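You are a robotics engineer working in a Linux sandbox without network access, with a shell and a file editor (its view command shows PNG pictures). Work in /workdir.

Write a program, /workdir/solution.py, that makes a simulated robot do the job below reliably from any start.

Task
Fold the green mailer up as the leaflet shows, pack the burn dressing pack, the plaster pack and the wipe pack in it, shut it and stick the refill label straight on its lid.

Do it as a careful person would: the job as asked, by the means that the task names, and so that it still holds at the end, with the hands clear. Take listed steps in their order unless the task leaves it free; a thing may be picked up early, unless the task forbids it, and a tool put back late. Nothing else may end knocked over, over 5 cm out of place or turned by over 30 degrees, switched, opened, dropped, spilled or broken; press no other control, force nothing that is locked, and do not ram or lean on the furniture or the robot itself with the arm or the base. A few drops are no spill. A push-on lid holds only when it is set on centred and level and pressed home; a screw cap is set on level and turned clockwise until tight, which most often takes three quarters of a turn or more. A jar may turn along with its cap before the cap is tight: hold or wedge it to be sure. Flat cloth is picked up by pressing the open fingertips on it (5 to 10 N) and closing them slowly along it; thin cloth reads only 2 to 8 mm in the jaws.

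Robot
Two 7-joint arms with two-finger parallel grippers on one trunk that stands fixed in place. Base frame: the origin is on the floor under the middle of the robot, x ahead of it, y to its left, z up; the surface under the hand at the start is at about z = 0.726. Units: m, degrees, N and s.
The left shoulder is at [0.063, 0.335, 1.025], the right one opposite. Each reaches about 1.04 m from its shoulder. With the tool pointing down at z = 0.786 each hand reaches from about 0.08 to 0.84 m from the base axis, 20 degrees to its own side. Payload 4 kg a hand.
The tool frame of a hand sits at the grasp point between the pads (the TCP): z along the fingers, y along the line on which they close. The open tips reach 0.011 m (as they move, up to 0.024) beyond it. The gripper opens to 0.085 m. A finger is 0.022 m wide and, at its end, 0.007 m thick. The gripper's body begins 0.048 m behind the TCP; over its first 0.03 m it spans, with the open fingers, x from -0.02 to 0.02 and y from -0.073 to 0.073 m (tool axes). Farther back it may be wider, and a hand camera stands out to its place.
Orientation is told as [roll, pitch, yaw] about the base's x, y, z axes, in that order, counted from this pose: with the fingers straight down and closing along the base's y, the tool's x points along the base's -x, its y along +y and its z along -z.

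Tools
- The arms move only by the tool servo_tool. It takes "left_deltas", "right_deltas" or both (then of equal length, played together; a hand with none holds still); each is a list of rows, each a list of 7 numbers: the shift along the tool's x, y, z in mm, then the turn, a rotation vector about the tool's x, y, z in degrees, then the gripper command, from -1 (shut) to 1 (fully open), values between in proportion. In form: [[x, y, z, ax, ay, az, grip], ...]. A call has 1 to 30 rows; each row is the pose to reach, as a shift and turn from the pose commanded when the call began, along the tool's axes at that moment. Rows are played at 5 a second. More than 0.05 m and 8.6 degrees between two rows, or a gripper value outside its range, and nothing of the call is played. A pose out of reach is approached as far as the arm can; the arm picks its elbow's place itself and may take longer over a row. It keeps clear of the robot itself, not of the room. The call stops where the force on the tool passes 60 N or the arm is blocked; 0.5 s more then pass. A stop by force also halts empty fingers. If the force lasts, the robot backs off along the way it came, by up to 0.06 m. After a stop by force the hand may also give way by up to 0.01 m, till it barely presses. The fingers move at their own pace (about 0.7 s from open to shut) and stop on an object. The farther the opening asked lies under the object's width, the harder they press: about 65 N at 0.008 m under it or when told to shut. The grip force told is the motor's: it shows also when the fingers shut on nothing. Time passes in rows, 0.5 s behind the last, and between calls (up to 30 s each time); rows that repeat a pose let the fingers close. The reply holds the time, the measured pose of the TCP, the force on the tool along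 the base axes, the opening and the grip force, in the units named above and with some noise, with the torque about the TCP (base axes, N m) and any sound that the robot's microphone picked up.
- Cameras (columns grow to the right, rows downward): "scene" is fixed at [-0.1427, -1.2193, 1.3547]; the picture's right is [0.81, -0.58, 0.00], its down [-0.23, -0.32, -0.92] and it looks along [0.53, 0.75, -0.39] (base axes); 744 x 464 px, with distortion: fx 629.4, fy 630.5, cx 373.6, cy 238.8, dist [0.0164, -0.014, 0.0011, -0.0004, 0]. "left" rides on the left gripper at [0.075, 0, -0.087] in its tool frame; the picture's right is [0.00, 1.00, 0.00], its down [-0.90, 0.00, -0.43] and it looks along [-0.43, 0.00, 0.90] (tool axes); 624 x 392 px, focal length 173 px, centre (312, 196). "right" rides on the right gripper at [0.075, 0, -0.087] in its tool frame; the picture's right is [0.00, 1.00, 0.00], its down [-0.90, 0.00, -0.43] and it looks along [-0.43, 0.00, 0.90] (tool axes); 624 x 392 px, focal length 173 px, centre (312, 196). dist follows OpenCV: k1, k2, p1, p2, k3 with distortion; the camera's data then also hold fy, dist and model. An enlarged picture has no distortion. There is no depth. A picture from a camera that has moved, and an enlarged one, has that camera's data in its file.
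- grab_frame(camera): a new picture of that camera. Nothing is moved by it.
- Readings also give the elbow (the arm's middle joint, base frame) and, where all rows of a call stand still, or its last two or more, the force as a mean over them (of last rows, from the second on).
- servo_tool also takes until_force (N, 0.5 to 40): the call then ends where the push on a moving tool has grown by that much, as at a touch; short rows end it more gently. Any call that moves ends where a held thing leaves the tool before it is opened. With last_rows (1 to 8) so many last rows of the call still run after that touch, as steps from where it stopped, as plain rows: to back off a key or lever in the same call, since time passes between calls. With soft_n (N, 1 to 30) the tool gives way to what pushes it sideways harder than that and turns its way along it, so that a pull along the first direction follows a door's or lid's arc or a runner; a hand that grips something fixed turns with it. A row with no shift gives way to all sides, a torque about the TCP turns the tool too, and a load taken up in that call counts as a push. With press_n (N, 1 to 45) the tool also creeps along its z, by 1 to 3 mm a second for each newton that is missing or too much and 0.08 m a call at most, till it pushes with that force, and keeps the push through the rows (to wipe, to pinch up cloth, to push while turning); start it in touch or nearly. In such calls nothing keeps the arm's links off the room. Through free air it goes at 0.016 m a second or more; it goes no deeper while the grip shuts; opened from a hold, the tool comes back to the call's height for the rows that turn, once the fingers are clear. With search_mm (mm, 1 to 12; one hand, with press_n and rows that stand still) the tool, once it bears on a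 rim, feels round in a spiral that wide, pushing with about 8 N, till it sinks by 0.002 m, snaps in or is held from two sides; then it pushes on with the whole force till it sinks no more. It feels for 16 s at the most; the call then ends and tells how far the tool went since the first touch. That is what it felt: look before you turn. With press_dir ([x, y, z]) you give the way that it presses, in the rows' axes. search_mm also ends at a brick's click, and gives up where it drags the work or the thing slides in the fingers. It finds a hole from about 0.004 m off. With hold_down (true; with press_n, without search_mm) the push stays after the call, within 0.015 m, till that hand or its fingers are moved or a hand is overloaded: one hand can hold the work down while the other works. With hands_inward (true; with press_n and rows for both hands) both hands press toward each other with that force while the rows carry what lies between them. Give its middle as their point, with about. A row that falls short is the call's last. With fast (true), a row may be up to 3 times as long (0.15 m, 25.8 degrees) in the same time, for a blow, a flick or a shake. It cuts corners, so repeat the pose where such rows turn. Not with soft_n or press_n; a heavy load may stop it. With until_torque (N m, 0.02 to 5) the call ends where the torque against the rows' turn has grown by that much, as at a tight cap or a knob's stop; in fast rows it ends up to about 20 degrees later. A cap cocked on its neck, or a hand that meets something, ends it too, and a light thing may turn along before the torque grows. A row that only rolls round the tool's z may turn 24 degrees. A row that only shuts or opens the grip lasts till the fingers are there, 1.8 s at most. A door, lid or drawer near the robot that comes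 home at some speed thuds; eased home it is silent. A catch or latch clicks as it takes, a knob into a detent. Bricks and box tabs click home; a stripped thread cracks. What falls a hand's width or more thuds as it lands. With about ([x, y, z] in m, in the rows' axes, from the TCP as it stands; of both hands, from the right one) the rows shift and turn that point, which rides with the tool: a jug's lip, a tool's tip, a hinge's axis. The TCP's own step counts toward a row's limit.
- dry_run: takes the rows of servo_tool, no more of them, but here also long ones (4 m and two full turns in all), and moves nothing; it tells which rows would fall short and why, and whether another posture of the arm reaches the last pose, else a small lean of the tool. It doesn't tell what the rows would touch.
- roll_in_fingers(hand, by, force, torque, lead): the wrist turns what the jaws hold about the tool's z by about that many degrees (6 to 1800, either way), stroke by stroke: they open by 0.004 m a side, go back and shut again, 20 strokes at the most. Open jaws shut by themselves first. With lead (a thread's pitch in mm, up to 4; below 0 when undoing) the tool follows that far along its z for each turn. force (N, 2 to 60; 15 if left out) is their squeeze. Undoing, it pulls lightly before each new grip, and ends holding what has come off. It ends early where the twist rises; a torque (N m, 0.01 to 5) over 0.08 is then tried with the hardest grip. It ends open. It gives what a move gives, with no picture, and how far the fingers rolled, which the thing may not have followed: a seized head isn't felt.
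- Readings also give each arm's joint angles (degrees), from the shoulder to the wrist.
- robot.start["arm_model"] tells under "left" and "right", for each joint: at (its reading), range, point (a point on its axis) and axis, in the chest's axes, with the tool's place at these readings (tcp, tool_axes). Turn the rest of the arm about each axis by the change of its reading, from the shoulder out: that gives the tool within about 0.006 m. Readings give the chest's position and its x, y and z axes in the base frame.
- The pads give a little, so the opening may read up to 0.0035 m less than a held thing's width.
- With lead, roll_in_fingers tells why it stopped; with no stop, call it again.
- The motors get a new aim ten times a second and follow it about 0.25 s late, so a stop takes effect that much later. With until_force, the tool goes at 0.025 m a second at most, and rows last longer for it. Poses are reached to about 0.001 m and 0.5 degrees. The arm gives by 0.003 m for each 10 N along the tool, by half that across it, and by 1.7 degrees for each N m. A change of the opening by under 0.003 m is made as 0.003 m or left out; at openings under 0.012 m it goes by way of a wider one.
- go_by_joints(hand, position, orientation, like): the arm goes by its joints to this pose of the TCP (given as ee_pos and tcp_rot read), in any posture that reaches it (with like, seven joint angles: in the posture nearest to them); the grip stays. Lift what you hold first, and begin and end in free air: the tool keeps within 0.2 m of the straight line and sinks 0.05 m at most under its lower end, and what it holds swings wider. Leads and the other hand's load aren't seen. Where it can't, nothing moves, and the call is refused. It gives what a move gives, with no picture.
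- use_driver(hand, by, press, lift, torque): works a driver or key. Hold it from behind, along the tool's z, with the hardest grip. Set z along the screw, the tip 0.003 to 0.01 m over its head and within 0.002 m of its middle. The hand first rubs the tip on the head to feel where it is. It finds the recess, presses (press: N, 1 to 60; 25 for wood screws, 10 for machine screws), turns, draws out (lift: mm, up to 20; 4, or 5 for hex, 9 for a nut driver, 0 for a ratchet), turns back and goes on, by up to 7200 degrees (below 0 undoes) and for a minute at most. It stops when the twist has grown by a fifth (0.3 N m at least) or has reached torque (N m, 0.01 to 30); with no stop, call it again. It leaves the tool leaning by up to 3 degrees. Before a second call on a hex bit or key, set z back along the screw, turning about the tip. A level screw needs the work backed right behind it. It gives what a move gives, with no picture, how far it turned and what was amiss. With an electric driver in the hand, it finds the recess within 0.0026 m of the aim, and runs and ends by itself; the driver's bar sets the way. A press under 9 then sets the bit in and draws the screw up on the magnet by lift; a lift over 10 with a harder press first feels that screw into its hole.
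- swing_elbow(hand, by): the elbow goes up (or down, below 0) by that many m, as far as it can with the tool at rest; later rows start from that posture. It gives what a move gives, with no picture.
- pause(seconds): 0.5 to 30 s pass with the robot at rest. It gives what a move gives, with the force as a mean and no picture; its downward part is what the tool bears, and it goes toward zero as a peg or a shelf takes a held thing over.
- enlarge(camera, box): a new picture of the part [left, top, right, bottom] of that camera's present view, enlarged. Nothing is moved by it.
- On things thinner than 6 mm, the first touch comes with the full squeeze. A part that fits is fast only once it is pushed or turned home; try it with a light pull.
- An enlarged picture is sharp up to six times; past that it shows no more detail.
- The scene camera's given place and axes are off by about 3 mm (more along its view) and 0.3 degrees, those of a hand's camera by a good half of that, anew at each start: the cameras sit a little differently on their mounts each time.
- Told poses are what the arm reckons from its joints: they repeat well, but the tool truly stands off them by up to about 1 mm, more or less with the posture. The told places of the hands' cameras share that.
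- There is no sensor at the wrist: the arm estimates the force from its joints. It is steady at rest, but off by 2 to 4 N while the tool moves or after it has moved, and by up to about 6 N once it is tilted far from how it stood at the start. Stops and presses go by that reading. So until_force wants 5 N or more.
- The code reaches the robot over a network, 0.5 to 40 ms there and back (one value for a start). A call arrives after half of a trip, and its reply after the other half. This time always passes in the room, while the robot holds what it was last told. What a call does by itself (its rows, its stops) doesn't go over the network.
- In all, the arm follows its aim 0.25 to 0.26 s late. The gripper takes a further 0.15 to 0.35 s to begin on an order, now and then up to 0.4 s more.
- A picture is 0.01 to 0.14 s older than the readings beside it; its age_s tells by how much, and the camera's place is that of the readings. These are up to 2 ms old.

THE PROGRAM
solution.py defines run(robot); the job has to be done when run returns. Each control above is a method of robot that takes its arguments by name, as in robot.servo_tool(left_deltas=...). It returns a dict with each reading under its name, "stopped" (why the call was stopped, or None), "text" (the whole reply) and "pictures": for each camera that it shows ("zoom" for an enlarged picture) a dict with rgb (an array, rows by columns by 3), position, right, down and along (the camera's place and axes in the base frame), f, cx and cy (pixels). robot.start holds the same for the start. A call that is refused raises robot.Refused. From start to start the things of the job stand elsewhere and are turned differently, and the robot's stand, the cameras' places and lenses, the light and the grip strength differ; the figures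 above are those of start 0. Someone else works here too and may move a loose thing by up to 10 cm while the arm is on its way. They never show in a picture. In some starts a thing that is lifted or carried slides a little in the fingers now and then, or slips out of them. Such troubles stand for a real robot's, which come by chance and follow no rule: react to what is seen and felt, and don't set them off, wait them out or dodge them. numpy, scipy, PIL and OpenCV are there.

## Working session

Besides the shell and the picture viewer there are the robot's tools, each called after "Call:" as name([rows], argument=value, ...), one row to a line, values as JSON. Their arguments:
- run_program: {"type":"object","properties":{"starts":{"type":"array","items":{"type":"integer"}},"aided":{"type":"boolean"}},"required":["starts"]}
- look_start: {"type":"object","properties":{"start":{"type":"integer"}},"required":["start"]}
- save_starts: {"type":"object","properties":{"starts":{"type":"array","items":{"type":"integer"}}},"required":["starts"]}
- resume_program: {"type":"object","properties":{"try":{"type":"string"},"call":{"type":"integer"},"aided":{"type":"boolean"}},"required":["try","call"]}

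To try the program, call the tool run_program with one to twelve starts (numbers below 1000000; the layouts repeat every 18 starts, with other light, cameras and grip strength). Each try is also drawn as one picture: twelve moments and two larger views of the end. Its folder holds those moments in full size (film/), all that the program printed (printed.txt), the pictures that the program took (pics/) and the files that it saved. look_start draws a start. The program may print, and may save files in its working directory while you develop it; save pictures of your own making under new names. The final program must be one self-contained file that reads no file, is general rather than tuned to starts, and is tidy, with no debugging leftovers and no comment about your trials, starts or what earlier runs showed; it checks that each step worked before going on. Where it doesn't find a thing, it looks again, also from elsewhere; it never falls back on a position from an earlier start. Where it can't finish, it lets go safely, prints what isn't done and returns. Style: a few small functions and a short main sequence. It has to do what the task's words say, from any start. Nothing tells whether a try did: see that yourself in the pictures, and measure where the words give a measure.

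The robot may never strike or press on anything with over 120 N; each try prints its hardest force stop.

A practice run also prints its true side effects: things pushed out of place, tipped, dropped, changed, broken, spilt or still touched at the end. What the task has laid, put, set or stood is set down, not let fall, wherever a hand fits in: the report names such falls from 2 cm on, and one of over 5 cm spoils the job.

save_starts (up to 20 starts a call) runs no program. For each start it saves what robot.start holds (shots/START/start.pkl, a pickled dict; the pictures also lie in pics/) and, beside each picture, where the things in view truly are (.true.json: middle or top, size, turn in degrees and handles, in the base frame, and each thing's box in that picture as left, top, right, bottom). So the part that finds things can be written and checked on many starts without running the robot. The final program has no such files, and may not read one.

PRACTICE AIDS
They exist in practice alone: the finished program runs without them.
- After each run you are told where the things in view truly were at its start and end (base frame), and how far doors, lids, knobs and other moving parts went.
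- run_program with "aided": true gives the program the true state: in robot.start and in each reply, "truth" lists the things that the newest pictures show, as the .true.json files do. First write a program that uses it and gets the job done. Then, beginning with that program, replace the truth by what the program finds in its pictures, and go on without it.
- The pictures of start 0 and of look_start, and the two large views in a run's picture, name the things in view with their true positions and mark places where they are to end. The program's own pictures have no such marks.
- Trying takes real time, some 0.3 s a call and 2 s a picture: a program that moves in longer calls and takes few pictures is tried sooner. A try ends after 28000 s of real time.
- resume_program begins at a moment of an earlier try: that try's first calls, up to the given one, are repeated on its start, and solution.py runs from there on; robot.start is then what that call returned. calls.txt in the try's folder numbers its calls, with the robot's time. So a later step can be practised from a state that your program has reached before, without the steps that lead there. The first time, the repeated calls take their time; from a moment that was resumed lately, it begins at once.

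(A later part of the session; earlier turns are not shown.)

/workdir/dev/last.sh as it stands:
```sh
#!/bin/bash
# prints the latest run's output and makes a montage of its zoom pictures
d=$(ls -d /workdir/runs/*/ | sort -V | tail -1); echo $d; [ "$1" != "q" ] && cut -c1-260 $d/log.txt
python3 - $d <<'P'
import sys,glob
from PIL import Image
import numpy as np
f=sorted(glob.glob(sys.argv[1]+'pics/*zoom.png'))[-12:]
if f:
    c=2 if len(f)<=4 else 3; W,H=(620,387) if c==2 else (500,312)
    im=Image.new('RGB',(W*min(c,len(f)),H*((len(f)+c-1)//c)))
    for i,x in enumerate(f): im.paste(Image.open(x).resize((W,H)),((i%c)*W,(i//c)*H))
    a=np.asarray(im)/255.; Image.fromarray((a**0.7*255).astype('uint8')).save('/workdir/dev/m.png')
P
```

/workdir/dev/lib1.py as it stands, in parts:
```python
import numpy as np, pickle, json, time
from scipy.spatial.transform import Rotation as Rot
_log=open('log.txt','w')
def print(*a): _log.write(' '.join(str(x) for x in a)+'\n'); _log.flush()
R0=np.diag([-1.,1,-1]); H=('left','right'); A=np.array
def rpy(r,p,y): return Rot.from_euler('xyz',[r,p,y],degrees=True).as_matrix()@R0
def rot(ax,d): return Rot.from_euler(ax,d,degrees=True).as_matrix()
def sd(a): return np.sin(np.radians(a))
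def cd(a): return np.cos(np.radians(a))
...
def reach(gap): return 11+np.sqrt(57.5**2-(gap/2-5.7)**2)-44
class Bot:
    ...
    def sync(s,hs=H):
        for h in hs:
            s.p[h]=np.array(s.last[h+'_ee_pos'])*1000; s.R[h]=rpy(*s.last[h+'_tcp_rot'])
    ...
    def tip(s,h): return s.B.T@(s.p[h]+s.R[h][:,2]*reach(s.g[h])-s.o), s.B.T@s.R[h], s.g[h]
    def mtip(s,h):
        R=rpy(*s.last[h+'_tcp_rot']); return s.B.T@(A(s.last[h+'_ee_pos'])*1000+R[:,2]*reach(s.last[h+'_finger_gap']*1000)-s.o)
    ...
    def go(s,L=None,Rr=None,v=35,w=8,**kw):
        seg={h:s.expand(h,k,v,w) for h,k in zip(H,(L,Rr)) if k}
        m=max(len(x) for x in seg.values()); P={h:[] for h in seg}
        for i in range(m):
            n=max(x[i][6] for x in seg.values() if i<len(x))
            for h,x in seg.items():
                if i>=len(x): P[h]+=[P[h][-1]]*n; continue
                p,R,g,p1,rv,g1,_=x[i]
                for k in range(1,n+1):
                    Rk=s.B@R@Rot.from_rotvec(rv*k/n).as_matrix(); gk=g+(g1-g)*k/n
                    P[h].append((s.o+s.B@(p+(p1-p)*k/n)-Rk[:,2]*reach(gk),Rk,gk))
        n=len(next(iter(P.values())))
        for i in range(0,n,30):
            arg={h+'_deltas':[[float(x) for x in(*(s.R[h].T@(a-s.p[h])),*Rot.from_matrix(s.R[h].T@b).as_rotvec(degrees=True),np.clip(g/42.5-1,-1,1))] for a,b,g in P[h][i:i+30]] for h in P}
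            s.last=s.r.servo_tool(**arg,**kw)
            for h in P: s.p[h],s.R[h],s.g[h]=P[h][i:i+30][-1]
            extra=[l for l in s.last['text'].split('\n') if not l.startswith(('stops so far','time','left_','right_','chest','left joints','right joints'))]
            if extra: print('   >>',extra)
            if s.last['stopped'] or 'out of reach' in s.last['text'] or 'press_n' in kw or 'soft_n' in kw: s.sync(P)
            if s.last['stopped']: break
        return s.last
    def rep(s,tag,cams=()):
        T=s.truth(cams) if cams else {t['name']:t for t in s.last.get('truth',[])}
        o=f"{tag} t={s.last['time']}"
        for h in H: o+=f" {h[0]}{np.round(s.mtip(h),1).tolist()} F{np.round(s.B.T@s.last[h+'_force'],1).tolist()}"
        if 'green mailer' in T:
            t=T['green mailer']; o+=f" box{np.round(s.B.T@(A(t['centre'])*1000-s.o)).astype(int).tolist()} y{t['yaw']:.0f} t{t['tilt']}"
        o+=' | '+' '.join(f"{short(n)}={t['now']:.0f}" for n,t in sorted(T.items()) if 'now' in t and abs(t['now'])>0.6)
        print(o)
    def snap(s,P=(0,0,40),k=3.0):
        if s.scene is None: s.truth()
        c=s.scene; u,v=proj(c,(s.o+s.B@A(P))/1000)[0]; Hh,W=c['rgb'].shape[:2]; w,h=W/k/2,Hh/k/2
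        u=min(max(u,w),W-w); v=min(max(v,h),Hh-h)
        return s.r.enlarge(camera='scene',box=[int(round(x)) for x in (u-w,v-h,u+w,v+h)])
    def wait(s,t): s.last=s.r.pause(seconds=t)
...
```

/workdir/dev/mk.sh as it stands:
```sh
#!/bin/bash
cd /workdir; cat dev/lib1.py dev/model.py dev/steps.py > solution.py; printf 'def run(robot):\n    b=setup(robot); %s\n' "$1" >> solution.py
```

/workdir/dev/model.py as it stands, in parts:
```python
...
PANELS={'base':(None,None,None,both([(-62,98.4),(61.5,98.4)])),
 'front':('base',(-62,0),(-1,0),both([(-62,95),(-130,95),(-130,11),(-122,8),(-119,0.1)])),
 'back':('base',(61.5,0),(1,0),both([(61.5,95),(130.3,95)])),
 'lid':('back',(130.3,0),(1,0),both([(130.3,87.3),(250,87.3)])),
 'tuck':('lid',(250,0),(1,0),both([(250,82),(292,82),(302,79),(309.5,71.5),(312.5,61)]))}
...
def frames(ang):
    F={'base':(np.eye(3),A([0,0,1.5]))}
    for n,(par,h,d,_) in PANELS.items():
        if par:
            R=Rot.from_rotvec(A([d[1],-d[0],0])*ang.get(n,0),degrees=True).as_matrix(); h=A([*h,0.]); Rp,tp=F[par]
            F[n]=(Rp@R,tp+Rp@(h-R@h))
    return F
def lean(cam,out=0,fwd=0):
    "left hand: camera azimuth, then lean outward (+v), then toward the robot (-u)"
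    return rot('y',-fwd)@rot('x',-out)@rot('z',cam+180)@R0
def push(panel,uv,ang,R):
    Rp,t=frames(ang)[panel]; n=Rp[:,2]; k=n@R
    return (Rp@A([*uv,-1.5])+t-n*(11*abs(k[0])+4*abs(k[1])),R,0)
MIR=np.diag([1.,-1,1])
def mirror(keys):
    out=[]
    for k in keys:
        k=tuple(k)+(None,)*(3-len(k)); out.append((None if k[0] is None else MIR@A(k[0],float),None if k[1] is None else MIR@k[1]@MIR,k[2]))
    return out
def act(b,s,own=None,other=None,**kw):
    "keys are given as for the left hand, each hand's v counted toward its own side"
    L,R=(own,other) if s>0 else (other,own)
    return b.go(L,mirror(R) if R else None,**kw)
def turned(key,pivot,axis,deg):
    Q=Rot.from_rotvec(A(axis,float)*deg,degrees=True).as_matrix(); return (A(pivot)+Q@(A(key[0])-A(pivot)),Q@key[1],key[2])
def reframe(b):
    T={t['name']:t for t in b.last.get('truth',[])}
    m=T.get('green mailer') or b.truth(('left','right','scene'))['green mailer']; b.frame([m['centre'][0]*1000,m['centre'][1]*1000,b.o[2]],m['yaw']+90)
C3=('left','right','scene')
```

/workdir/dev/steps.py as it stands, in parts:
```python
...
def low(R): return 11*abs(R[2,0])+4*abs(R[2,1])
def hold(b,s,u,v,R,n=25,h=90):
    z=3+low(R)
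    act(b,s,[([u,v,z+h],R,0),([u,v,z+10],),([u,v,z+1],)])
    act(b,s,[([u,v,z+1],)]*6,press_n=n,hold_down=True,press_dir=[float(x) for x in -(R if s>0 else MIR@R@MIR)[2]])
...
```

Call:
run_program(starts=[12], aided=true)

```text
start 12: the program ran to its end; ended at 104 s after 78 calls; force stops 0; side effects: refill left inner is still touched; picture: runs/018_start12/film.png
truly, at the start (base frame, m): green mailer middle [0.617, 0.078, 0.726], turned -88.0 degrees; burn dressing pack middle [0.692, -0.373, 0.737], turned 144.0 degrees; green mailer inside top [0.621, 0.078, 0.728], turned -88.0 degrees; plaster pack middle [0.741, -0.306, 0.737], turned 142.0 degrees; wipe pack middle [0.642, -0.442, 0.737], turned 146.0 degrees; refill label middle [0.638, 0.397, 0.8], turned -102.0 degrees; green mailer right inner wall middle [0.624, -0.13, 0.726], turned to 0.0 degrees (shut 90.0, open 0.0); green mailer right front ear middle [0.527, -0.047, 0.726], turned to -0.0 degrees (shut 90.0, open 0.0); green mailer right wall top middle [0.623, -0.092, 0.726], turned to 0.0 degrees (shut 90.0, open 0.0); green mailer left front ear middle [0.519, 0.198, 0.726], turned to -0.0 degrees (shut 90.0, open 0.0); green mailer front wall middle [0.522, 0.075, 0.726], turned to 0.0 degrees (shut 90.0, open 0.0); green mailer right outer wall middle [0.621, -0.055, 0.726], turned to 0.0 degrees (shut 90.0, open 0.0); refill tray middle [0.692, -0.373, 0.732], turned 144.0 degrees; green mailer left outer wall middle [0.613, 0.211, 0.726], turned to 0.0 degrees (shut 90.0, open 0.0); green mailer left wall top middle [0.612, 0.249, 0.726], turned to 0.0 degrees (shut 90.0, open 0.0); green mailer left inner wall middle [0.611, 0.286, 0.726], turned to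 0.0 degrees (shut 90.0, open 0.0)
truly, at the end (base frame, m): green mailer middle [0.507, 0.072, 0.726], turned -94.0 degrees; burn dressing pack middle [0.692, -0.373, 0.737], turned 144.0 degrees; green mailer inside top [0.511, 0.072, 0.728], turned -94.0 degrees; plaster pack middle [0.741, -0.306, 0.737], turned 142.0 degrees; wipe pack middle [0.642, -0.442, 0.737], turned 146.0 degrees; refill label middle [0.638, 0.397, 0.8], turned -102.0 degrees; green mailer left inner wall middle [0.523, 0.28, 0.726], turned to 0.4 degrees (shut 90.0, open 0.0); green mailer left wall top middle [0.52, 0.243, 0.726], turned to -0.4 degrees (shut 90.0, open 0.0); green mailer left outer wall middle [0.517, 0.205, 0.726], turned to 0.0 degrees (shut 90.0, open 0.0); green mailer left back ear middle [0.596, 0.188, 0.754], turned to -0.1 degrees (shut 90.0, open 0.0); green mailer left front ear middle [0.447, 0.2, 0.758], turned to 0.1 degrees (shut 90.0, open 0.0); green mailer right lid wing middle [0.617, -0.043, 0.844], turned to 39.9 degrees (shut 90.0, open 0.0); green mailer left lid wing middle [0.648, 0.174, 0.835], turned to -0.3 degrees (shut 90.0, open 0.0); green mailer right back ear middle [0.577, -0.056, 0.754], turned to 0.5 degrees (shut 90.0, open 0.0); label feeder middle [0.674, 0.389, 0.762], turned -102.0 degrees; green mailer back wall middle [0.587, 0.066, 0.755], turned to 56.3 degrees (shut 90.0, open 0.0)
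truly, parts that move: green mailer right inner wall turns from 90 (shut) to 0 (open) degrees: 0 at the start, 0 to 0 on the way, 0 at the end; green mailer right front ear turns from 90 (shut) to 0 (open) degrees: -0 at the start, -0 to -0 on the way, 0 at the end; green mailer right wall top turns from 90 (shut) to 0 (open) degrees: 0 at the start, 0 to 0 on the way, 0 at the end; green mailer left front ear turns from 90 (shut) to 0 (open) degrees: -0 at the start, -0 to 0.1 on the way, 0.1 at the end; green mailer front wall turns from 90 (shut) to 0 (open) degrees: 0 at the start, 0 to 128.7 on the way, 75 at the end; green mailer right outer wall turns from 90 (shut) to 0 (open) degrees: 0 at the start, 0 to 0.3 on the way, 0 at the end; green mailer left outer wall turns from 90 (shut) to 0 (open) degrees: 0 at the start, 0 to 2.3 on the way, 0 at the end; green mailer left wall top turns from 90 (shut) to 0 (open) degrees: 0 at the start, -0.4 to 4.6 on the way, -0.4 at the end
```

```bash
cd /workdir && dev/last.sh
```

```text
/workdir/runs/018_start12/
caged t=25.0 l[72.7, 169.6, 30.3] F[-1.9, -1.2, -1.5] r[-72.9, -170.6, 30.4] F[0.4, 0.6, 1.7] box[0, -1, 2] y-91 t0 | 
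holding t=33.5 l[29.5, 49.9, 7.4] F[-7.9, 5.0, 25.0] r[-150.7, -30.2, -14.1] F[2.0, 1.3, 1.2] box[0, 0, 2] y-91 t0 | 
front72 t=36.9 l[32.9, 48.0, 7.4] F[-3.9, 1.1, 23.2] r[-91.5, -30.8, 47.4] F[-0.8, 1.0, -0.4] box[7, -4, 2] y-88 t0 | F=62
front t=39.4 l[33.0, 47.9, 7.4] F[-4.1, 1.4, 24.0] r[-28.1, -28.9, 45.5] F[1.5, 0.7, 3.8] box[8, -4, 2] y-88 t0 | F=129
front done t=55.3 l[30.7, 69.6, 96.1] F[-1.1, -0.3, -2.4] r[-30.2, -220.2, 149.6] F[1.5, -0.4, 0.7] box[7, -2, 2] y-88 t0 | F=75
grabbed t=59.0 l[-61.9, 44.4, 36.0] F[-0.3, 0.4, 0.7] r[-48.3, -216.0, 150.1] F[0.5, -0.2, 2.2] box[1, 1, 2] y-88 t0 | F=90
rolled t=61.1 l[-61.2, 59.3, 70.5] F[-0.9, 0.1, -1.3] r[180.1, -180.7, 60.5] F[0.5, -1.1, 2.9] box[1, 8, 44] y-88 t14 | F=87 liw=4 low=2 lwt=4
lowered t=66.2 l[-61.4, 44.3, 36.2] F[0.7, 2.9, 2.5] r[180.0, -105.5, 11.8] F[0.1, -1.6, 2.4] box[1, 2, 12] y-87 t9 | B=2 F=99 liw=1 low=1 lwt=1 rlw=6
dropped t=69.0 l[-61.5, 74.3, 88.1] F[-1.2, 1.8, -0.9] r[179.9, -105.3, 11.8] F[0.1, -0.4, 2.1] box[3, 3, 14] y-86 t8 | B=2 F=75 liw=1 low=2 lwt=1 rlw=4
holding t=72.3 l[-13.5, 58.6, 8.4] F[-4.4, 2.8, 25.4] r[179.3, -105.2, 11.9] F[1.3, -1.6, -0.8] box[4, 3, 2] y-86 t0 | B=10 F=75 lbe=1 liw=1 lwt=1 lid=3 rlw=22
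back40 t=74.3 l[-11.2, 61.6, 8.7] F[-1.9, 5.5, 24.1] r[161.4, -76.7, 67.7] F[4.6, -5.8, -1.2] box[12, 8, 2] y-81 t0 | B=40 F=75 lbe=1 liw=1 low=1 lwt=1 lid=5 rlw=40
back80 t=76.6 l[-11.2, 61.6, 8.4] F[-1.9, 5.6, 24.0] r[90.4, -75.0, 117.6] F[3.7, -2.5, 1.9] box[12, 8, 2] y-81 t0 | B=90 F=75 llw=1 lwt=1 lid=4 rlw=41
eased t=79.2 l[-11.2, 61.6, 8.4] F[-1.8, 5.3, 23.5] r[169.0, -80.6, 51.0] F[3.1, -0.9, 1.9] box[12, 8, 2] y-81 t0 | B=39 F=75 liw=1 lwt=1 lid=1 rlw=21
   >> ['stopped in row 3 (left hand): the held thing left the tool; the commanded pose is now the measured one']
back90 t=86.5 l[0.0, 190.4, 7.5] F[-7.9, 2.8, 24.7] r[66.0, -72.9, 120.8] F[3.4, -2.9, 3.2] box[11, 11, 30] y-80 t10 | lbe=-1 liw=4 low=2 lwt=4 rlw=36
back120 t=88.2 l[1.9, 191.7, 7.3] F[-6.7, 4.6, 23.7] r[11.7, -75.5, 110.8] F[5.8, -5.6, 3.4] box[-18, 14, 24] y-90 t9 | lbe=-1 liw=2 llw=-9 low=2 lwt=4 rlw=51
back135 t=89.5 l[2.6, 193.1, 7.4] F[-5.0, 6.0, 24.0] r[-14.3, -75.9, 94.5] F[5.1, -6.5, 2.3] box[-32, 17, 14] y-94 t5 | lbe=-1 llw=-8 low=2 lwt=3 rlw=67
back done t=104.2 l[2.7, 193.1, 7.3] F[-5.0, 5.1, 24.7] r[129.4, -199.8, 119.9] F[2.8, 0.9, 2.0] box[-32, 16, 2] y-94 t0 | B=56 rlw=40
```

View /workdir/dev/m.png

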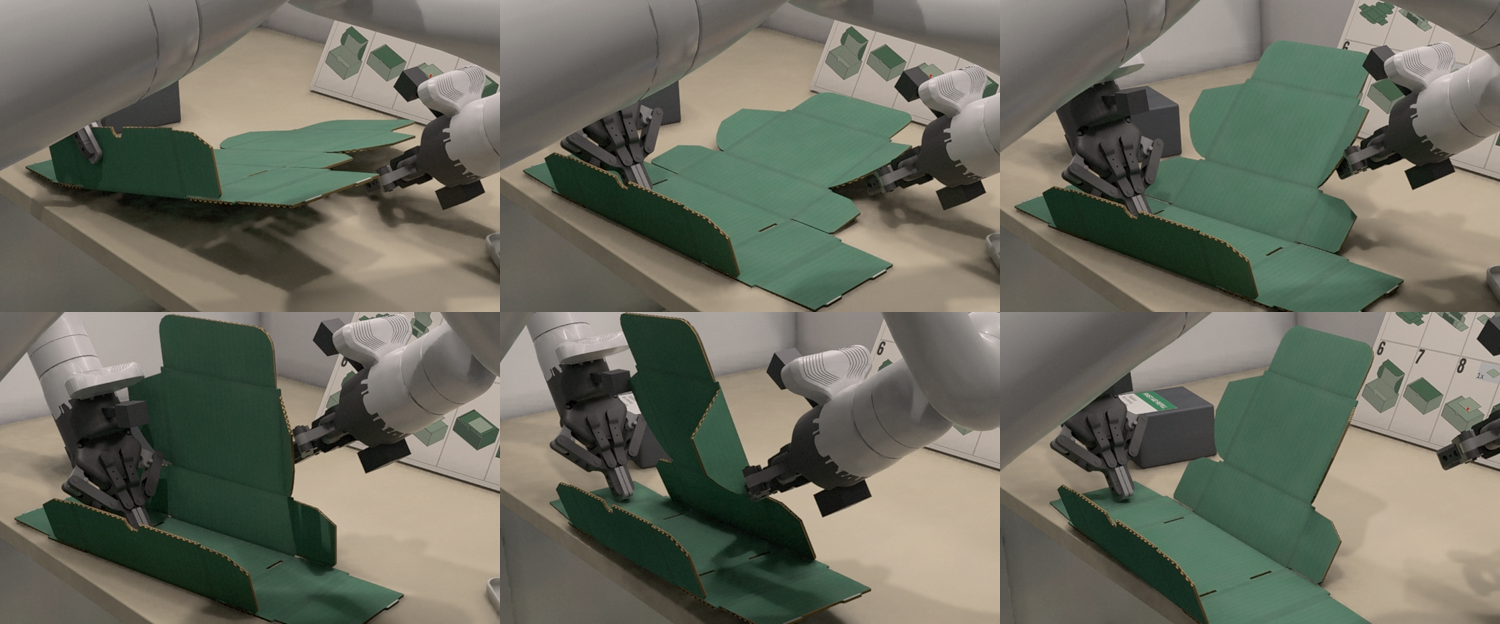

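```bash
cd /workdir
python3 - <<'E'
import re
s=open('dev/lib1.py').read()
old=s[s.index("        n=len(next(iter(P.values())))"):s.index("    def rep(")]
new='''        n=len(next(iter(P.values()))); i=0
        while i<n:
            arg={h+'_deltas':[[float(x) for x in(*(s.R[h].T@(a-s.p[h])),*Rot.from_matrix(s.R[h].T@b).as_rotvec(degrees=True),np.clip(g/42.5-1,-1,1))] for a,b,g in P[h][i:i+30]] for h in P}
            s.last=s.r.servo_tool(**arg,**kw)
            for h in P: s.p[h],s.R[h],s.g[h]=P[h][i:i+30][-1]
            extra=[l for l in s.last['text'].split('\\n') if not l.startswith(('stops so far','time','left_','right_','chest','left joints','right joints'))]
            if extra: print('   >>',extra)
            if s.last['stopped'] or 'out of reach' in s.last['text'] or 'press_n' in kw or 'soft_n' in kw: s.sync(P)
            if s.last['stopped'] and 'left the tool' in s.last['text']:
                i+=max(0,int(re.search(r'stopped in row (\\d+)',s.last['text'])[1])-2); continue
            if s.last['stopped']: break
            i+=30
        return s.last
'''
s=s.replace(old,new).replace('json, time','json, time, re')
s=s.replace("for h in H: o+=f\" {h[0]}{np.round(s.mtip(h),1).tolist()} F{np.round(s.B.T@s.last[h+'_force'],1).tolist()}\"","for h in H: o+=f\" {h[0]}{np.round(s.mtip(h)).astype(int).tolist()}F{np.round(s.B.T@s.last[h+'_force']).astype(int).tolist()}g{s.last[h+'_finger_gap']*1000:.0f}\".replace(', ',',')")
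open('dev/lib1.py','w').write(s)
s=open('dev/steps.py').read()
s=s[:s.index('def hold(')]+'''def hold(b,s,u,v,R,n=35,h=90):
    z=3+low(R)
    act(b,s,[([u,v,z+h],R,0),([u,v,z+10],),([u,v,z+1],)])
    act(b,s,[([u,v,z+1],)]*6,press_n=n,hold_down=True,press_dir=[float(x) for x in -(R if s>0 else MIR@R@MIR)[2]])
def unhold(b,s,z=100):
    h=H[s<0]; p=b.tip(h)[0]*[1,s,1]
    act(b,s,[(p+[0,0,50],)]*3,v=20); b.sync([h]); act(b,s,[([p[0],p[1]+20,z],)])
def front(b,s=-1):
    Rf=lean(0,0,35)
    act(b,s,[([-155,30,40],Rf,0),([-155,30,-25],)],[([30,50,90],lean(-90,30),0)])
    hold(b,-s,30,50,lean(-90,30),h=30); b.rep('holding')
    E=lambda a,d:(A([-62-68*cd(a),30,68*sd(a)])+d*Rf[:,2]-11*Rf[:,0],Rf,0)
    P=lambda a:push('front',(-119,30),{'front':a},lean(0,0,np.interp(a,[60,110],[35,10])))
    act(b,s,[E(-4,18)]+[E(a,18-a/8) for a in range(0,56,5)]+[P(a) for a in range(62,138,7)]+[P(137)],v=8); b.rep('front'); b.wait(8)
    act(b,s,[P(a) for a in range(130,60,-10)]+[([-130,60,110],)],v=12)
    act(b,s,[([-30,220,150],lean(-90,45))]); unhold(b,-s); b.rep('front done',C3); reframe(b)
HOLD=([-62,45,42],lean(-90,30),0)
def grab(b,s,key,gap=45,back=55):
    p=A(key[0],float); R=key[1]
    act(b,s,[(p-back*R[:,2],R,gap)]); act(b,s,[(p,R,gap)],v=15); act(b,s,[(p,R,0)]*3); b.rep('grabbed')
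def letgo(b,s,gap=40,back=55):
    p,R,_=b.tip(H[s<0]); k=[(p,R,gap)]*3; k2=[(p-back*R[:,2],R,gap)]
    for x in (k,k2): b.go(*((x,None) if s>0 else (None,x)),v=20)
def grip(panel,uv,ang,R0_):
    "pose fixed to a panel; R0_ is the orientation with the blank flat"
    Rp,t=frames(ang)[panel]; return (Rp@A([*uv,0])+t,Rp@R0_,0)
def shifted(k,d): return (A(k[0])+d,k[1],k[2])
def back(b,s=-1,roll=15,du=-40):
    grab(b,-s,HOLD)
    G=lambda a:grip('back',(104,126),{'back':a},rot('y',90)@lean(-90,56))
    G0=shifted(turned(G(0),(0,-200,0),(1,0,0),roll),[du,0,0])
    act(b,s,None,[shifted(turned(HOLD,(0,200,0),(-1,0,0),roll),[du,0,0])],w=3); b.rep('rolled',C3)
    grab(b,s,G0,gap=35,back=50); b.snap((60,0,40),2.2)
    letgo(b,-s); act(b,-s,[([-90,230,130],lean(-90,35),0)]); b.rep('A away',C3)
    def K(a):
        f=np.clip(1-a/55,0,1); return shifted(turned(G(a),(0,-200,0),(1,0,0),roll*f),[du*f,0,0])
    for aa in ((10,20,30),(40,50,60,70,80,90),(100,110,120,130,136)):
        act(b,s,[K(a) for a in aa],w=5); b.rep(f'back{aa[-1]}',C3); b.snap((60,0,60),2.2)
    b.wait(8); act(b,s,[K(a) for a in (120,110,100,90,80)],w=5); letgo(b,s); b.rep('back done',C3); reframe(b); b.snap((50,0,80),2.2)
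'''
open('dev/steps.py','w').write(s)
E
dev/mk.sh 'cage(b); front(b); back(b)'
```

```text
(no output)
```

Call:
run_program(starts=[12], aided=true)

```text
start 12: the program ran to its end; ended at 103 s after 61 calls; force stops 0; side effects: none; picture: runs/019_start12/film.png
truly, at the start (base frame, m): green mailer middle [0.617, 0.078, 0.726], turned -88.0 degrees; burn dressing pack middle [0.692, -0.373, 0.737], turned 144.0 degrees; green mailer inside top [0.621, 0.078, 0.728], turned -88.0 degrees; plaster pack middle [0.741, -0.306, 0.737], turned 142.0 degrees; wipe pack middle [0.642, -0.442, 0.737], turned 146.0 degrees; refill label middle [0.638, 0.397, 0.8], turned -102.0 degrees; green mailer right inner wall middle [0.624, -0.13, 0.726], turned to 0.0 degrees (shut 90.0, open 0.0); green mailer right front ear middle [0.527, -0.047, 0.726], turned to -0.0 degrees (shut 90.0, open 0.0); green mailer right wall top middle [0.623, -0.092, 0.726], turned to 0.0 degrees (shut 90.0, open 0.0); green mailer left front ear middle [0.519, 0.198, 0.726], turned to -0.0 degrees (shut 90.0, open 0.0); green mailer front wall middle [0.522, 0.075, 0.726], turned to 0.0 degrees (shut 90.0, open 0.0); green mailer right outer wall middle [0.621, -0.055, 0.726], turned to 0.0 degrees (shut 90.0, open 0.0); refill tray middle [0.692, -0.373, 0.732], turned 144.0 degrees; green mailer left outer wall middle [0.613, 0.211, 0.726], turned to 0.0 degrees (shut 90.0, open 0.0); green mailer left wall top middle [0.612, 0.249, 0.726], turned to 0.0 degrees (shut 90.0, open 0.0); green mailer left inner wall middle [0.611, 0.286, 0.726], turned to 0.0 degrees (shut 90.0, open 0.0)
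truly, at the end (base frame, m): green mailer middle [0.537, 0.068, 0.726], turned -90.0 degrees; green mailer inside top [0.541, 0.068, 0.728], turned -90.0 degrees; wipe pack middle [0.642, -0.442, 0.737], turned 146.0 degrees; refill label middle [0.638, 0.397, 0.8], turned -102.0 degrees; green mailer right back ear middle [0.606, -0.054, 0.759], turned to -0.0 degrees (shut 90.0, open 0.0); green mailer right lid wing middle [0.63, -0.044, 0.852], turned to 0.0 degrees (shut 90.0, open 0.0); green mailer right inner wall middle [0.537, -0.14, 0.727], turned to 0.0 degrees (shut 90.0, open 0.0); green mailer right wall top middle [0.537, -0.102, 0.727], turned to 0.0 degrees (shut 90.0, open 0.0); green mailer right outer wall middle [0.537, -0.065, 0.727], turned to 0.3 degrees (shut 90.0, open 0.0); green mailer left front ear middle [0.468, 0.191, 0.759], turned to 0.8 degrees (shut 90.0, open 0.0); green mailer right front ear middle [0.468, -0.054, 0.759], turned to 0.0 degrees (shut 90.0, open 0.0); green mailer left inner wall middle [0.536, 0.277, 0.728], turned to 1.1 degrees (shut 90.0, open 0.0); green mailer left wall top middle [0.536, 0.239, 0.726], turned to 1.0 degrees (shut 90.0, open 0.0); green mailer left outer wall middle [0.536, 0.201, 0.726], turned to 0.0 degrees (shut 90.0, open 0.0); green mailer lid middle [0.63, 0.069, 0.851], turned to -0.1 degrees (shut 90.0, open 0.0); green mailer back wall middle [0.607, 0.069, 0.76], turned to 75.9 degrees (shut 90.0, open 0.0)
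truly, parts that move: green mailer right inner wall turns from 90 (shut) to 0 (open) degrees: 0 at the start, 0 to 0 on the way, 0 at the end; green mailer right front ear turns from 90 (shut) to 0 (open) degrees: -0 at the start, -0 to -0 on the way, 0 at the end; green mailer right wall top turns from 90 (shut) to 0 (open) degrees: 0 at the start, 0 to 0 on the way, 0 at the end; green mailer left front ear turns from 90 (shut) to 0 (open) degrees: -0 at the start, -0 to 0.8 on the way, 0.8 at the end; green mailer front wall turns from 90 (shut) to 0 (open) degrees: 0 at the start, 0 to 132.8 on the way, 78.1 at the end; green mailer right outer wall turns from 90 (shut) to 0 (open) degrees: 0 at the start, 0 to 0.3 on the way, 0.3 at the end; green mailer left outer wall turns from 90 (shut) to 0 (open) degrees: 0 at the start, 0 to 2.3 on the way, 0 at the end; green mailer left wall top turns from 90 (shut) to 0 (open) degrees: 0 at the start, 0 to 5.1 on the way, 1 at the end
```

```bash
cd /workdir && dev/last.sh
```

```text
/workdir/runs/019_start12/
caged t=24.8 l[73,170,31]F[-2,0,-1]g0 r[-73,-170,30]F[1,-1,0]g0 box[0, 0, 2] y-91 t0 | 
holding t=33.3 l[30,50,7]F[-11,7,35]g0 r[-156,-30,-25]F[2,1,2]g0 box[0, 0, 2] y-91 t0 | 
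front t=39.6 l[32,49,7]F[-8,5,34]g0 r[-26,-30,47]F[0,0,4]g0 box[3, -2, 2] y-90 t0 | F=133
front done t=58.5 l[30,70,100]F[-1,2,0]g0 r[-29,-219,150]F[3,-1,2]g0 box[3, -2, 2] y-90 t0 | F=78
grabbed t=62.7 l[-62,45,42]F[0,1,0]g3 r[-36,-217,150]F[2,-1,2]g0 box[1, 1, 2] y-90 t0 | F=90
rolled t=64.2 l[-101,61,80]F[0,2,-1]g3 r[-36,-217,149]F[1,-2,2]g0 box[-39, 7, 48] y-90 t15 | F=86 liw=4 low=2 lwt=5
   >> ['right hand out of reach, approached as far as the arm can: row 11 (row 11: joint 6 at its end (1 is at the shoulder); short by 0.012 m and 7.0 degrees)']
   >> ['right hand out of reach, approached as far as the arm can: row 2 (row 2: joint 6 at its end (1 is at the shoulder); short by 0.007 m and 2.0 degrees)']
   >> ['right hand out of reach, approached as far as the arm can: row 2 (row 2: joint 4, 6 at its end (1 is at the shoulder); short by 0.008 m and 2.0 degrees)']
grabbed t=73.5 l[-101,61,80]F[-1,2,-1]g3 r[63,-122,89]F[0,-2,2]g3 box[-39, 8, 52] y-90 t15 | B=2 F=90 low=2 lwt=3
A away t=77.1 l[-90,231,130]F[-1,1,2]g0 r[64,-122,89]F[2,-1,3]g3 box[-38, 8, 52] y-90 t14 | B=1 lfe=1 liw=2 low=2 lwt=3 rbe=1
   >> ['right hand out of reach, approached as far as the arm can: row 2 (row 2: joint 4, 6 at its end (1 is at the shoulder); short by 0.008 m and 4.0 degrees)']
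back30 t=79.8 l[-90,230,130]F[-1,1,2]g0 r[65,-119,83]F[0,-1,1]g3 box[-36, 10, 44] y-90 t13 | B=1 lfe=1 liw=2 low=2 lwt=2 rbe=2
back90 t=85.2 l[-90,230,130]F[-1,1,2]g0 r[62,-125,44]F[2,-1,4]g3 box[-2, 8, 2] y-89 t1 | B=88 lfe=1 liw=1 lwt=1 rbe=1
back136 t=88.1 l[-90,230,130]F[-1,1,1]g0 r[31,-126,31]F[2,0,4]g3 box[-1, 9, 2] y-90 t0 | B=135 lfe=1 liw=1 llw=1
back done t=102.9 l[-90,230,130]F[-1,1,1]g0 r[74,-172,74]F[1,-1,2]g40 box[1, 10, 2] y-90 t0 | B=76 lfe=1 liw=1 lwt=1
```

View /workdir/dev/m.png

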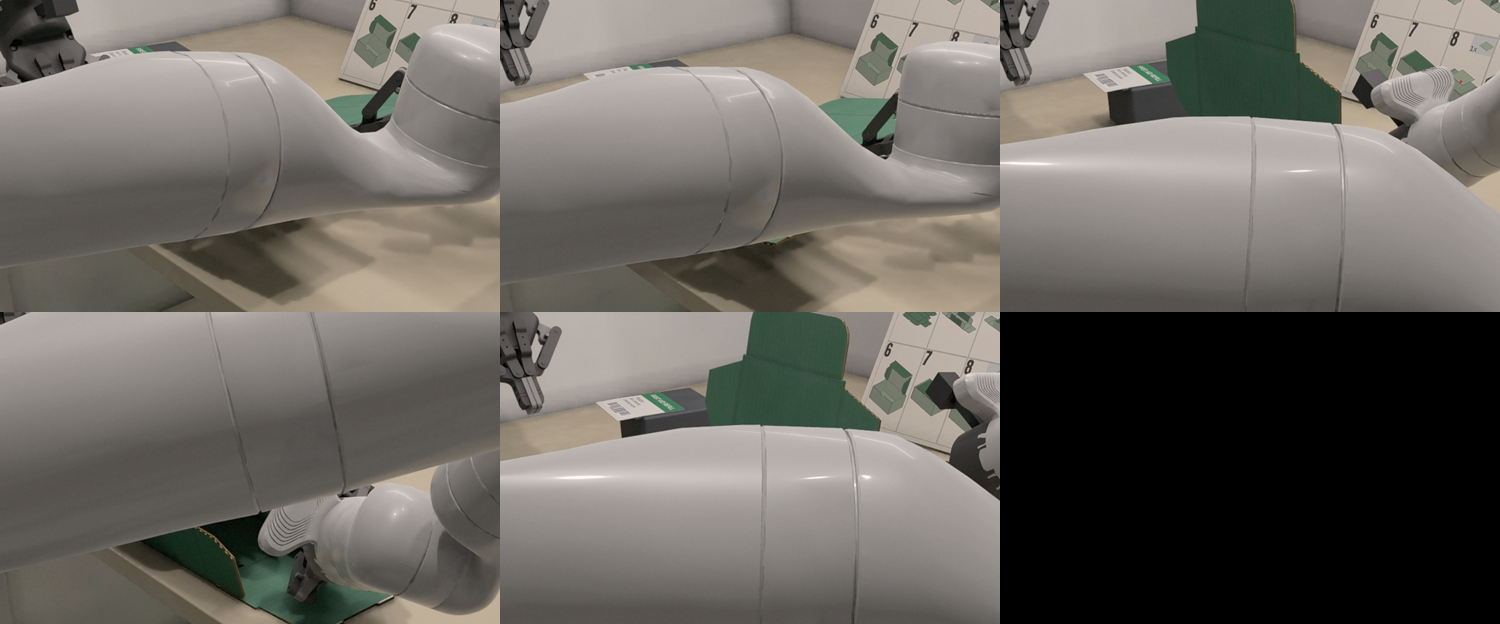

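```bash
cd /workdir
python3 -c "
import pickle
S=pickle.load(open('shots/12/start.pkl','rb')); m=S['arm_model']
print(m.keys()); print(m['right'])
"
cat > dev/chk.py <<'E'
exec(open('/workdir/dev/lib1.py').read().replace("_log=open('log.txt','w')","").replace("def print(","def _p(")); exec(open('/workdir/dev/model.py').read())
import cv2
def _pts(poly):
    P=A(poly,float); out=[]
    for a,b in zip(P,np.roll(P,-1,0)): out+=list(np.linspace(a,b,int(np.linalg.norm(b-a)/2)+2))
    for u in np.arange(P[:,0].min(),P[:,0].max(),3):
        for v in np.arange(P[:,1].min(),P[:,1].max(),3):
            if cv2.pointPolygonTest(P.astype('f4'),(u,v),False)>0: out.append((u,v))
    return np.c_[A(out),np.zeros(len(out))]
PTS={n:_pts(p[3]) for n,p in PANELS.items()}
def _box(Q,c,h):
    d=np.abs(Q-c)-h; return np.linalg.norm(np.maximum(d,0),axis=1)+np.minimum(d.max(1),0)
def _bar(Q,a,b,r,hx):
    a,b=A(a,float),A(b,float); q=Q[:,1:]; t=np.clip((q-a)@(b-a)/((b-a)@(b-a)),0,1); d=np.c_[np.linalg.norm(q-a-t[:,None]*(b-a),axis=1)-r,np.abs(Q[:,0])-hx]
    return np.linalg.norm(np.maximum(d,0),axis=1)+np.minimum(d.max(1),0)
def _cyl(Q,r,s0,s1):
    d=np.c_[np.hypot(Q[:,0],Q[:,1])-r,np.abs(Q[:,2]-(s0+s1)/2)-(s1-s0)/2]; return np.linalg.norm(np.maximum(d,0),axis=1)+np.minimum(d.max(1),0)
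def sdf(P,key):
    p,R,g=key; Q=(P-A(p))@R; Q=np.c_[Q[:,0],np.abs(Q[:,1]),-Q[:,2]]; r=reach(g); y=g/2
    return {'pad':np.minimum(_box(Q,[0,y+2,19],[11,2,19]),_box(Q,[0,y+5,21],[10,3,17])),
     'link':np.minimum.reduce([_bar(Q,(y+8,36),(y+26,50),6,13),_bar(Q,(y+26,50),(13,r+77),6,19.5),_bar(Q,(y+40,55),(56+g*.12,r+66+g*.25),6,12),_bar(Q,(30,r+83),(56+g*.12,r+66+g*.25),6,12)]),
     'body':np.minimum(_cyl(Q,37.5,r+63,r+140),_cyl(Q,46,r+135,r+330)),
     'cam':np.minimum(_box(Q,[68,0,r+98],[26,15,19]),_box(Q,[50,0,r+150],[22,47,14])),'plug':_box(Q,[-55,0,r+128],[16,15,24])}
def clear(key,ang,lim=8):
    F=frames(ang); out=[]
    for n,P in list(PTS.items())+[('table',None)]:
        W=P@F[n][0].T+F[n][1] if P is not None else np.c_[np.mgrid[-90:330:6,-480:480:6].reshape(2,-1).T,np.zeros(70*160)]
        for k,d in sdf(W,key).items():
            if d.min()-1.5<lim: out.append(f'{k}-{n}:{d.min()-1.5*(P is not None):.0f}')
    return ' '.join(out)
def arm(key,x0,y0,yaw=0,sw=0):
    "left-hand key; y0, yaw counted toward the hand's side -> shoulder-wrist distance, joint 6, joint 7"
    p,R,g=key; B=rot('z',yaw); R=B@R; W=B@A(p,float)+[x0,y0,728]-R[:,2]*(285+reach(g)); S=A([63,335,1025.]); d=np.linalg.norm(W-S); e=(W-S)/d
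    a=(420.8**2-314.3**2+d*d)/2/d; h=np.sqrt(max(420.8**2-a*a,0)); up=A([0,0,1.])-e*e[2]; up/=np.linalg.norm(up)
    E=S+a*e+h*(up*cd(sw)+np.cross(up,e)*sd(sw)); f=(W-E)/np.linalg.norm(W-E); k=f@R
    return round(d),round(np.degrees(np.arccos(k[2]))),round(np.degrees(np.arctan2(k[1],k[0])))
def arms(key,xs=(480,545),ys=(-110,110)):
    v=A([arm(key,x,y,w) for x in xs for y in (ys[0],np.mean(ys),ys[1]) for w in (-7,7)]); return f'd{v[:,0].min()}-{v[:,0].max()} q6<{v[:,1].max()} q7 {v[:,2].min()}..{v[:,2].max()}'
E
python3 - <<'E'
exec(open('/workdir/dev/chk.py').read()); exec(open('/workdir/dev/steps.py').read())
G=lambda a,l=56:grip('back',(104,126),{'back':a},rot('y',90)@lean(-90,l))
for yaw in (0,15,25,35):
  for a in (0,20,40,60,90,136):
    f=np.clip(1-a/55,0,1); k=shifted(turned(turned(G(a),(0,-200,0),(1,0,0),15*f),(0,0,0),(0,0,1),yaw*np.clip(1.4-a/70,0,1)),[-20*f,0,0])
    print(yaw,a,arms(k),clear(G(a),{'back':a,'front':78}) if yaw==0 and a>55 else '')
E
```

```text
dict_keys(['left', 'right'])
{'at': [-21.67, 29.56, -53.25, 89.02, 24.32, 73.72, 145.11], 'range': [[-175.0, 175.0], [-126.0, 126.0], [-175.0, 175.0], [2.0, 145.0], [-175.0, 175.0], [-117.0, 117.0], [-175.0, 175.0]], 'point': [[0.06, -0.33, -0.1284], [0.058, -0.335, 0.0], [0.1521, -0.3792, 0.183], [0.2458, -0.4124, 0.3685], [0.4072, -0.2927, 0.3126], [0.4905, -0.2343, 0.283], [0.4904, -0.2342, 0.1155]], 'axis': [[0.0, 0.0, 1.0], [0.3692, 0.9294, 0.0], [-0.4584, 0.1821, -0.8699], [-0.4269, 0.8133, 0.3953], [-0.7872, -0.5493, 0.2802], [-0.5723, 0.8201, -0.0001], [-0.0002, 0.0, 1.0]], 'slides': [False, False, False, False, False, False, False], 'tcp': [0.4904, -0.2342, -0.0265], 'tool_axes': [[-1.0, -0.0004, -0.0002], [-0.0004, 1.0, 0.0], [0.0002, 0.0, -1.0]]}
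0 0 d647-803 q6<134 q7 -46..-11 
0 20 d637-794 q6<130 q7 -67..-32 
0 40 d605-764 q6<124 q7 -90..-53 
0 60 d551-718 q6<107 q7 -116..-87 pad-bearL:-2 link-bearL:6
0 90 d442-613 q6<78 q7 -163..-134 pad-bearL:-2 link-bearL:6
0 136 d315-489 q6<82 q7 109..144 pad-bearL:-2 link-bearL:6
15 0 d538-722 q6<120 q7 -59..-28 
15 20 d529-713 q6<113 q7 -78..-50 
15 40 d515-697 q6<104 q7 -100..-73 
15 60 d494-672 q6<94 q7 -124..-97 
15 90 d431-603 q6<76 q7 -165..-136 
15 136 d315-489 q6<82 q7 109..144 
25 0 d463-664 q6<106 q7 -72..-43 
25 20 d454-654 q6<100 q7 -90..-62 
25 40 d455-648 q6<94 q7 -110..-82 
25 60 d455-640 q6<88 q7 -130..-102 
25 90 d423-596 q6<75 q7 -166..-137 
25 136 d315-489 q6<82 q7 109..144 
35 0 d389-600 q6<96 q7 -86..-52 
35 20 d380-590 q6<89 q7 -105..-72 
35 40 d394-596 q6<85 q7 -122..-91 
35 60 d417-607 q6<82 q7 -138..-108 
35 90 d416-589 q6<74 q7 -168..-138 
35 136 d315-489 q6<82 q7 109..144 
```

```bash
cd /workdir && cat >> dev/chk.py <<'E'
def arms(key,xs=(480,545),ys=(-110,110),sws=(0,30,60)):
    o=''
    for sw in sws:
        v=A([arm(key,x,y,w,sw) for x in xs for y in (ys[0],np.mean(ys),ys[1]) for w in (-7,7)]); m=np.degrees(np.angle(np.exp(1j*np.radians(v[:,2])).sum())); q=(v[:,2]-m+180)%360-180+m
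        o+=f' |sw{sw} q6 {v[:,1].min()}-{v[:,1].max()} q7 {q.min():.0f}..{q.max():.0f}'
    return f'd{v[:,0].min()}-{v[:,0].max()}'+o
E
python3 - <<'E'
exec(open('/workdir/dev/chk.py').read()); exec(open('/workdir/dev/steps.py').read())
G=lambda a,l=56:grip('back',(104,126),{'back':a},rot('y',90)@lean(-90,l))
for a in (90,136): print(a,arms(G(a)))
print('back ear')
W={'front':76,'back':76}
for e,out,fwd in ((0,50,-12),(30,50,-5),(60,45,5),(90,35,15),(120,20,25),(150,10,30),(165,5,30)):
    an=dict(W,bearL=e); k=push('bearL',(85,140),an,lean(-90,out,fwd)); print(e,k[0].round(),clear(k,an),'\n    ',arms(k))
print('front ear')
for e,out,fwd in ((0,30,25),(30,30,20),(60,30,10),(90,30,0),(120,15,-5),(150,5,-5),(165,0,-5)):
    an=dict(W,fearL=e,bearL=90); k=push('fearL',(-100,140),an,lean(-90,out,fwd)); print(e,k[0].round(),clear(k,an),'\n    ',arms(k))
E
```

```text
90 d442-613 |sw0 q6 54-78 q7 -163..-134 |sw30 q6 26-66 q7 -160..-119 |sw60 q6 7-64 q7 -103..-73
136 d315-489 |sw0 q6 63-82 q7 109..144 |sw30 q6 38-64 q7 91..154 |sw60 q6 11-50 q7 58..188
back ear
0 [ 73. 140.  23.] pad-bearL:-4 link-bearL:3 
     d494-660 |sw0 q6 53-85 q7 -137..-111 |sw30 q6 31-78 q7 -117..-98 |sw60 q6 25-78 q7 -91..-62
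30 [ 53. 139.  28.] pad-bearL:-1 
     d450-618 |sw0 q6 49-77 q7 -152..-124 |sw30 q6 23-67 q7 -139..-108 |sw60 q6 15-66 q7 -95..-50
60 [ 35. 127.  32.] pad-bearL:1 
     d393-554 |sw0 q6 40-62 q7 -171..-139 |sw30 q6 13-49 q7 -185..-115 |sw60 q6 15-50 q7 -95..17
90 [ 24. 106.  35.] pad-bearL:0 
     d345-501 |sw0 q6 25-43 q7 -193..-150 |sw30 q6 3-26 q7 -281..-104 |sw60 q6 23-35 q7 -74..39
120 [24. 82. 35.] pad-bearL:1 
     d301-476 |sw0 q6 5-28 q7 111..198 |sw30 q6 7-34 q7 3..65 |sw60 q6 34-60 q7 -16..41
150 [38. 60. 31.] pad-bearL:1 
     d316-498 |sw0 q6 7-26 q7 13..122 |sw30 q6 24-45 q7 18..58 |sw60 q6 49-71 q7 5..40
165 [50. 53. 29.] pad-bearL:0 
     d343-528 |sw0 q6 8-24 q7 -4..95 |sw30 q6 30-49 q7 12..51 |sw60 q6 55-75 q7 6..37
front ear
0 [-77. 140.  37.] pad-fearL:-2 
     d198-354 |sw0 q6 32-58 q7 112..149 |sw30 q6 8-55 q7 76..143 |sw60 q6 22-68 q7 -35..68
30 [-57. 139.  42.] pad-fearL:-1 
     d239-394 |sw0 q6 26-42 q7 131..174 |sw30 q6 3-37 q7 69..215 |sw60 q6 25-56 q7 -51..59
60 [-39. 128.  46.] pad-fearL:1 
     d301-458 |sw0 q6 20-39 q7 -188..-141 |sw30 q6 2-25 q7 -114..97 |sw60 q6 30-41 q7 -62..42
90 [-28. 106.  49.] pad-fearL:0 
     d360-520 |sw0 q6 25-48 q7 -149..-114 |sw30 q6 7-39 q7 -98..-18 |sw60 q6 32-49 q7 -64..18
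120 [-27.  83.  49.] pad-fearL:0 
     d404-577 |sw0 q6 31-50 q7 -108..-67 |sw30 q6 30-50 q7 -70..-22 |sw60 q6 51-62 q7 -45..4
150 [-41.  61.  46.] pad-fearL:-1 
     d420-599 |sw0 q6 32-56 q7 -87..-48 |sw30 q6 39-59 q7 -53..-15 |sw60 q6 61-72 q7 -33..4
165 [-52.  54.  43.] pad-fearL:-2 
     d427-607 |sw0 q6 34-59 q7 -78..-41 |sw30 q6 44-63 q7 -46..-13 |sw60 q6 66-77 q7 -27..5
```

```bash
cd /workdir && python3 - <<'E'
s=open('dev/steps.py').read()
s=s[:s.index('def back(')]+'''def home(b,s,z=1.0):
    h=H[s<0]; b.last=b.r.go_by_joints(hand=h,position=[0.45,0.33*s,z],orientation=[0,0,180],like=[5,15,0,90,0,75,-5]); b.p[h]=A([450,330.*s,z*1000]); b.R[h]=rpy(0,0,180)
def joints(b,s): print('   q',np.round(b.last[H[s<0]+'_joint angles']).astype(int).tolist(),b.last[H[s<0]+'_elbow'])
def back(b,s=-1,roll=15,yaw=22,du=70):
    grab(b,-s,HOLD)
    G=lambda a:grip('back',(104,126),{'back':a},rot('y',90)@lean(-90,56))
    def shown(k,f,fy): return shifted(turned(turned(k,(0,-200,0),(1,0,0),roll*f),(0,0,0),(0,0,1),yaw*fy),[du*(1-fy),0,0])
    act(b,s,None,mirror([shown(mirror([HOLD])[0],1,1)]),w=3); b.rep('rolled',C3)
    grab(b,s,shown(G(0),1,1),gap=35,back=50); joints(b,s)
    letgo(b,-s); act(b,-s,[([-60,230,130],lean(-90,35),0)])
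    K=lambda a:shown(G(a),np.clip(1-a/55,0,1),np.clip(1.4-a/70,0,1))
    for aa in ((10,20,30,40,50,60,70,80,90),(100,110,120,130,137)):
        act(b,s,[K(a) for a in aa],w=5); b.rep(f'back{aa[-1]}',C3); joints(b,s)
    b.wait(8); act(b,s,[K(a) for a in (120,110,100,90,80)],w=5); letgo(b,s); b.rep('back done',C3); reframe(b)
    act(b,s,[([40,230,150],lean(-90,40),0)]); home(b,s)
def fear(e): return push('fearL',(-98,140),{'front':90,'fearL':e},lean(np.interp(e,[0,165],[-90,-90]),np.interp(e,[0,165],[10,0]),0))
def bear(e): return push('bearL',(82,140),{'back':np.interp(e,[0,30,90,165],[76,84,76,68]),'bearL':e},lean(np.interp(e,[0,30,140],[0,0,90]),np.interp(e,[0,50,165],[43,43,5]),np.interp(e,[0,50,165],[-10,0,20])))
def ears(b,s,t=6):
    act(b,s,[shifted(fear(0),[-25,0,70]),shifted(fear(0),[-25,0,0])]); joints(b,s)
    act(b,s,[fear(e) for e in range(0,166,15)],v=12); b.rep('fear',C3); joints(b,s); b.wait(t)
    act(b,s,[fear(e) for e in (150,120,90,70)]+[shifted(fear(70),[0,10,70])],v=15)
    act(b,s,[shifted(bear(0),[0,70,50]),shifted(bear(0),[25,45,10]),shifted(bear(0),[25,0,0])]); b.rep('behind',C3); joints(b,s)
    act(b,s,[bear(e) for e in range(0,91,15)],v=12); b.rep('bear90',C3); joints(b,s)
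    act(b,s,[bear(e) for e in range(105,166,15)],v=12); b.rep('bear',C3); joints(b,s); b.snap(); b.wait(t)
    act(b,s,[bear(e) for e in (150,120,90,70)]+[shifted(bear(70),[-20,60,60])],v=15); b.rep('ears done',C3); b.snap()
'''
open('dev/steps.py','w').write(s)
exec(open('/workdir/dev/chk.py').read()); exec(s)
for e in (0,30,60,90,120,150,165):
    an={'front':90,'fearL':90,'back':np.interp(e,[0,30,90,165],[76,84,76,68])+6,'bearL':e}; k=bear(e); print(e,k[0].round(),clear(k,an),arms(k,(600,),(-180,180),(0,30)))
for e in (0,90,165):
    an={'front':90,'fearL':e,'back':80}; k=fear(e); print(e,k[0].round(),clear(k,an),arms(k,(600,),(-180,180),(0,30)))
E
dev/mk.sh 'back(b); grab(b,1,HOLD); ears(b,-1)'; grep -n "" runs/019*/calls.txt | sed -n 18,30p | cut -c1-120
```

```text
0 [ 79. 140.  18.] pad-bearL:2 link-bearL:2 link-wingL:8 d615-722 |sw0 q6 55-98 q7 -27..1 |sw30 q6 45-95 q7 -14..7
30 [ 52. 140.  23.] pad-bearL:2 link-wingL:5 d564-675 |sw0 q6 46-84 q7 -39..-15 |sw30 q6 32-78 q7 -22..-0
60 [ 32. 128.  27.] pad-bearL:2 link-wingL:3 d523-633 |sw0 q6 37-71 q7 -22..3 |sw30 q6 21-63 q7 -1..29
90 [ 23. 106.  32.] pad-bearL:0 d502-615 |sw0 q6 28-54 q7 3..40 |sw30 q6 20-46 q7 30..94
120 [25. 81. 34.] link-fearL:5 pad-bearL:-1 d480-617 |sw0 q6 21-37 q7 31..101 |sw30 q6 22-37 q7 72..143
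150 [41. 60. 31.] pad-bearL:-1 d476-639 |sw0 q6 15-37 q7 59..143 |sw30 q6 26-46 q7 122..169
165 [52. 53. 27.] link-lid:8 pad-bearL:-2 d482-655 |sw0 q6 12-43 q7 74..150 |sw30 q6 27-53 q7 140..174
0 [-68. 140.  38.] pad-fearL:-4 link-fearL:5 d450-587 |sw0 q6 32-47 q7 -114..-55 |sw30 q6 36-50 q7 -77..-22
90 [-17. 107.  38.] pad-fearL:0 link-fearL:4 d507-660 |sw0 q6 39-62 q7 -99..-48 |sw30 q6 46-65 q7 -68..-28
165 [-42.  54.  38.] link-front:3 pad-fearL:-3 link-fearL:2 d502-680 |sw0 q6 39-68 q7 -86..-39 |sw30 q6 48-72 q7 -53..-26
18:18 58.5 s servo_tool
19:19 58.5 s grab_frame
20:20 58.6 s grab_frame
21:21 58.6 s grab_frame
22:22 59.7 s servo_tool
23:23 61.0 s servo_tool
24:24 62.7 s servo_tool
25:25 64.2 s servo_tool
26:26 64.2 s grab_frame
27:27 64.2 s grab_frame
28:28 64.3 s grab_frame
29:29 68.5 s servo_tool
30:30 69.5 s servo_tool
```

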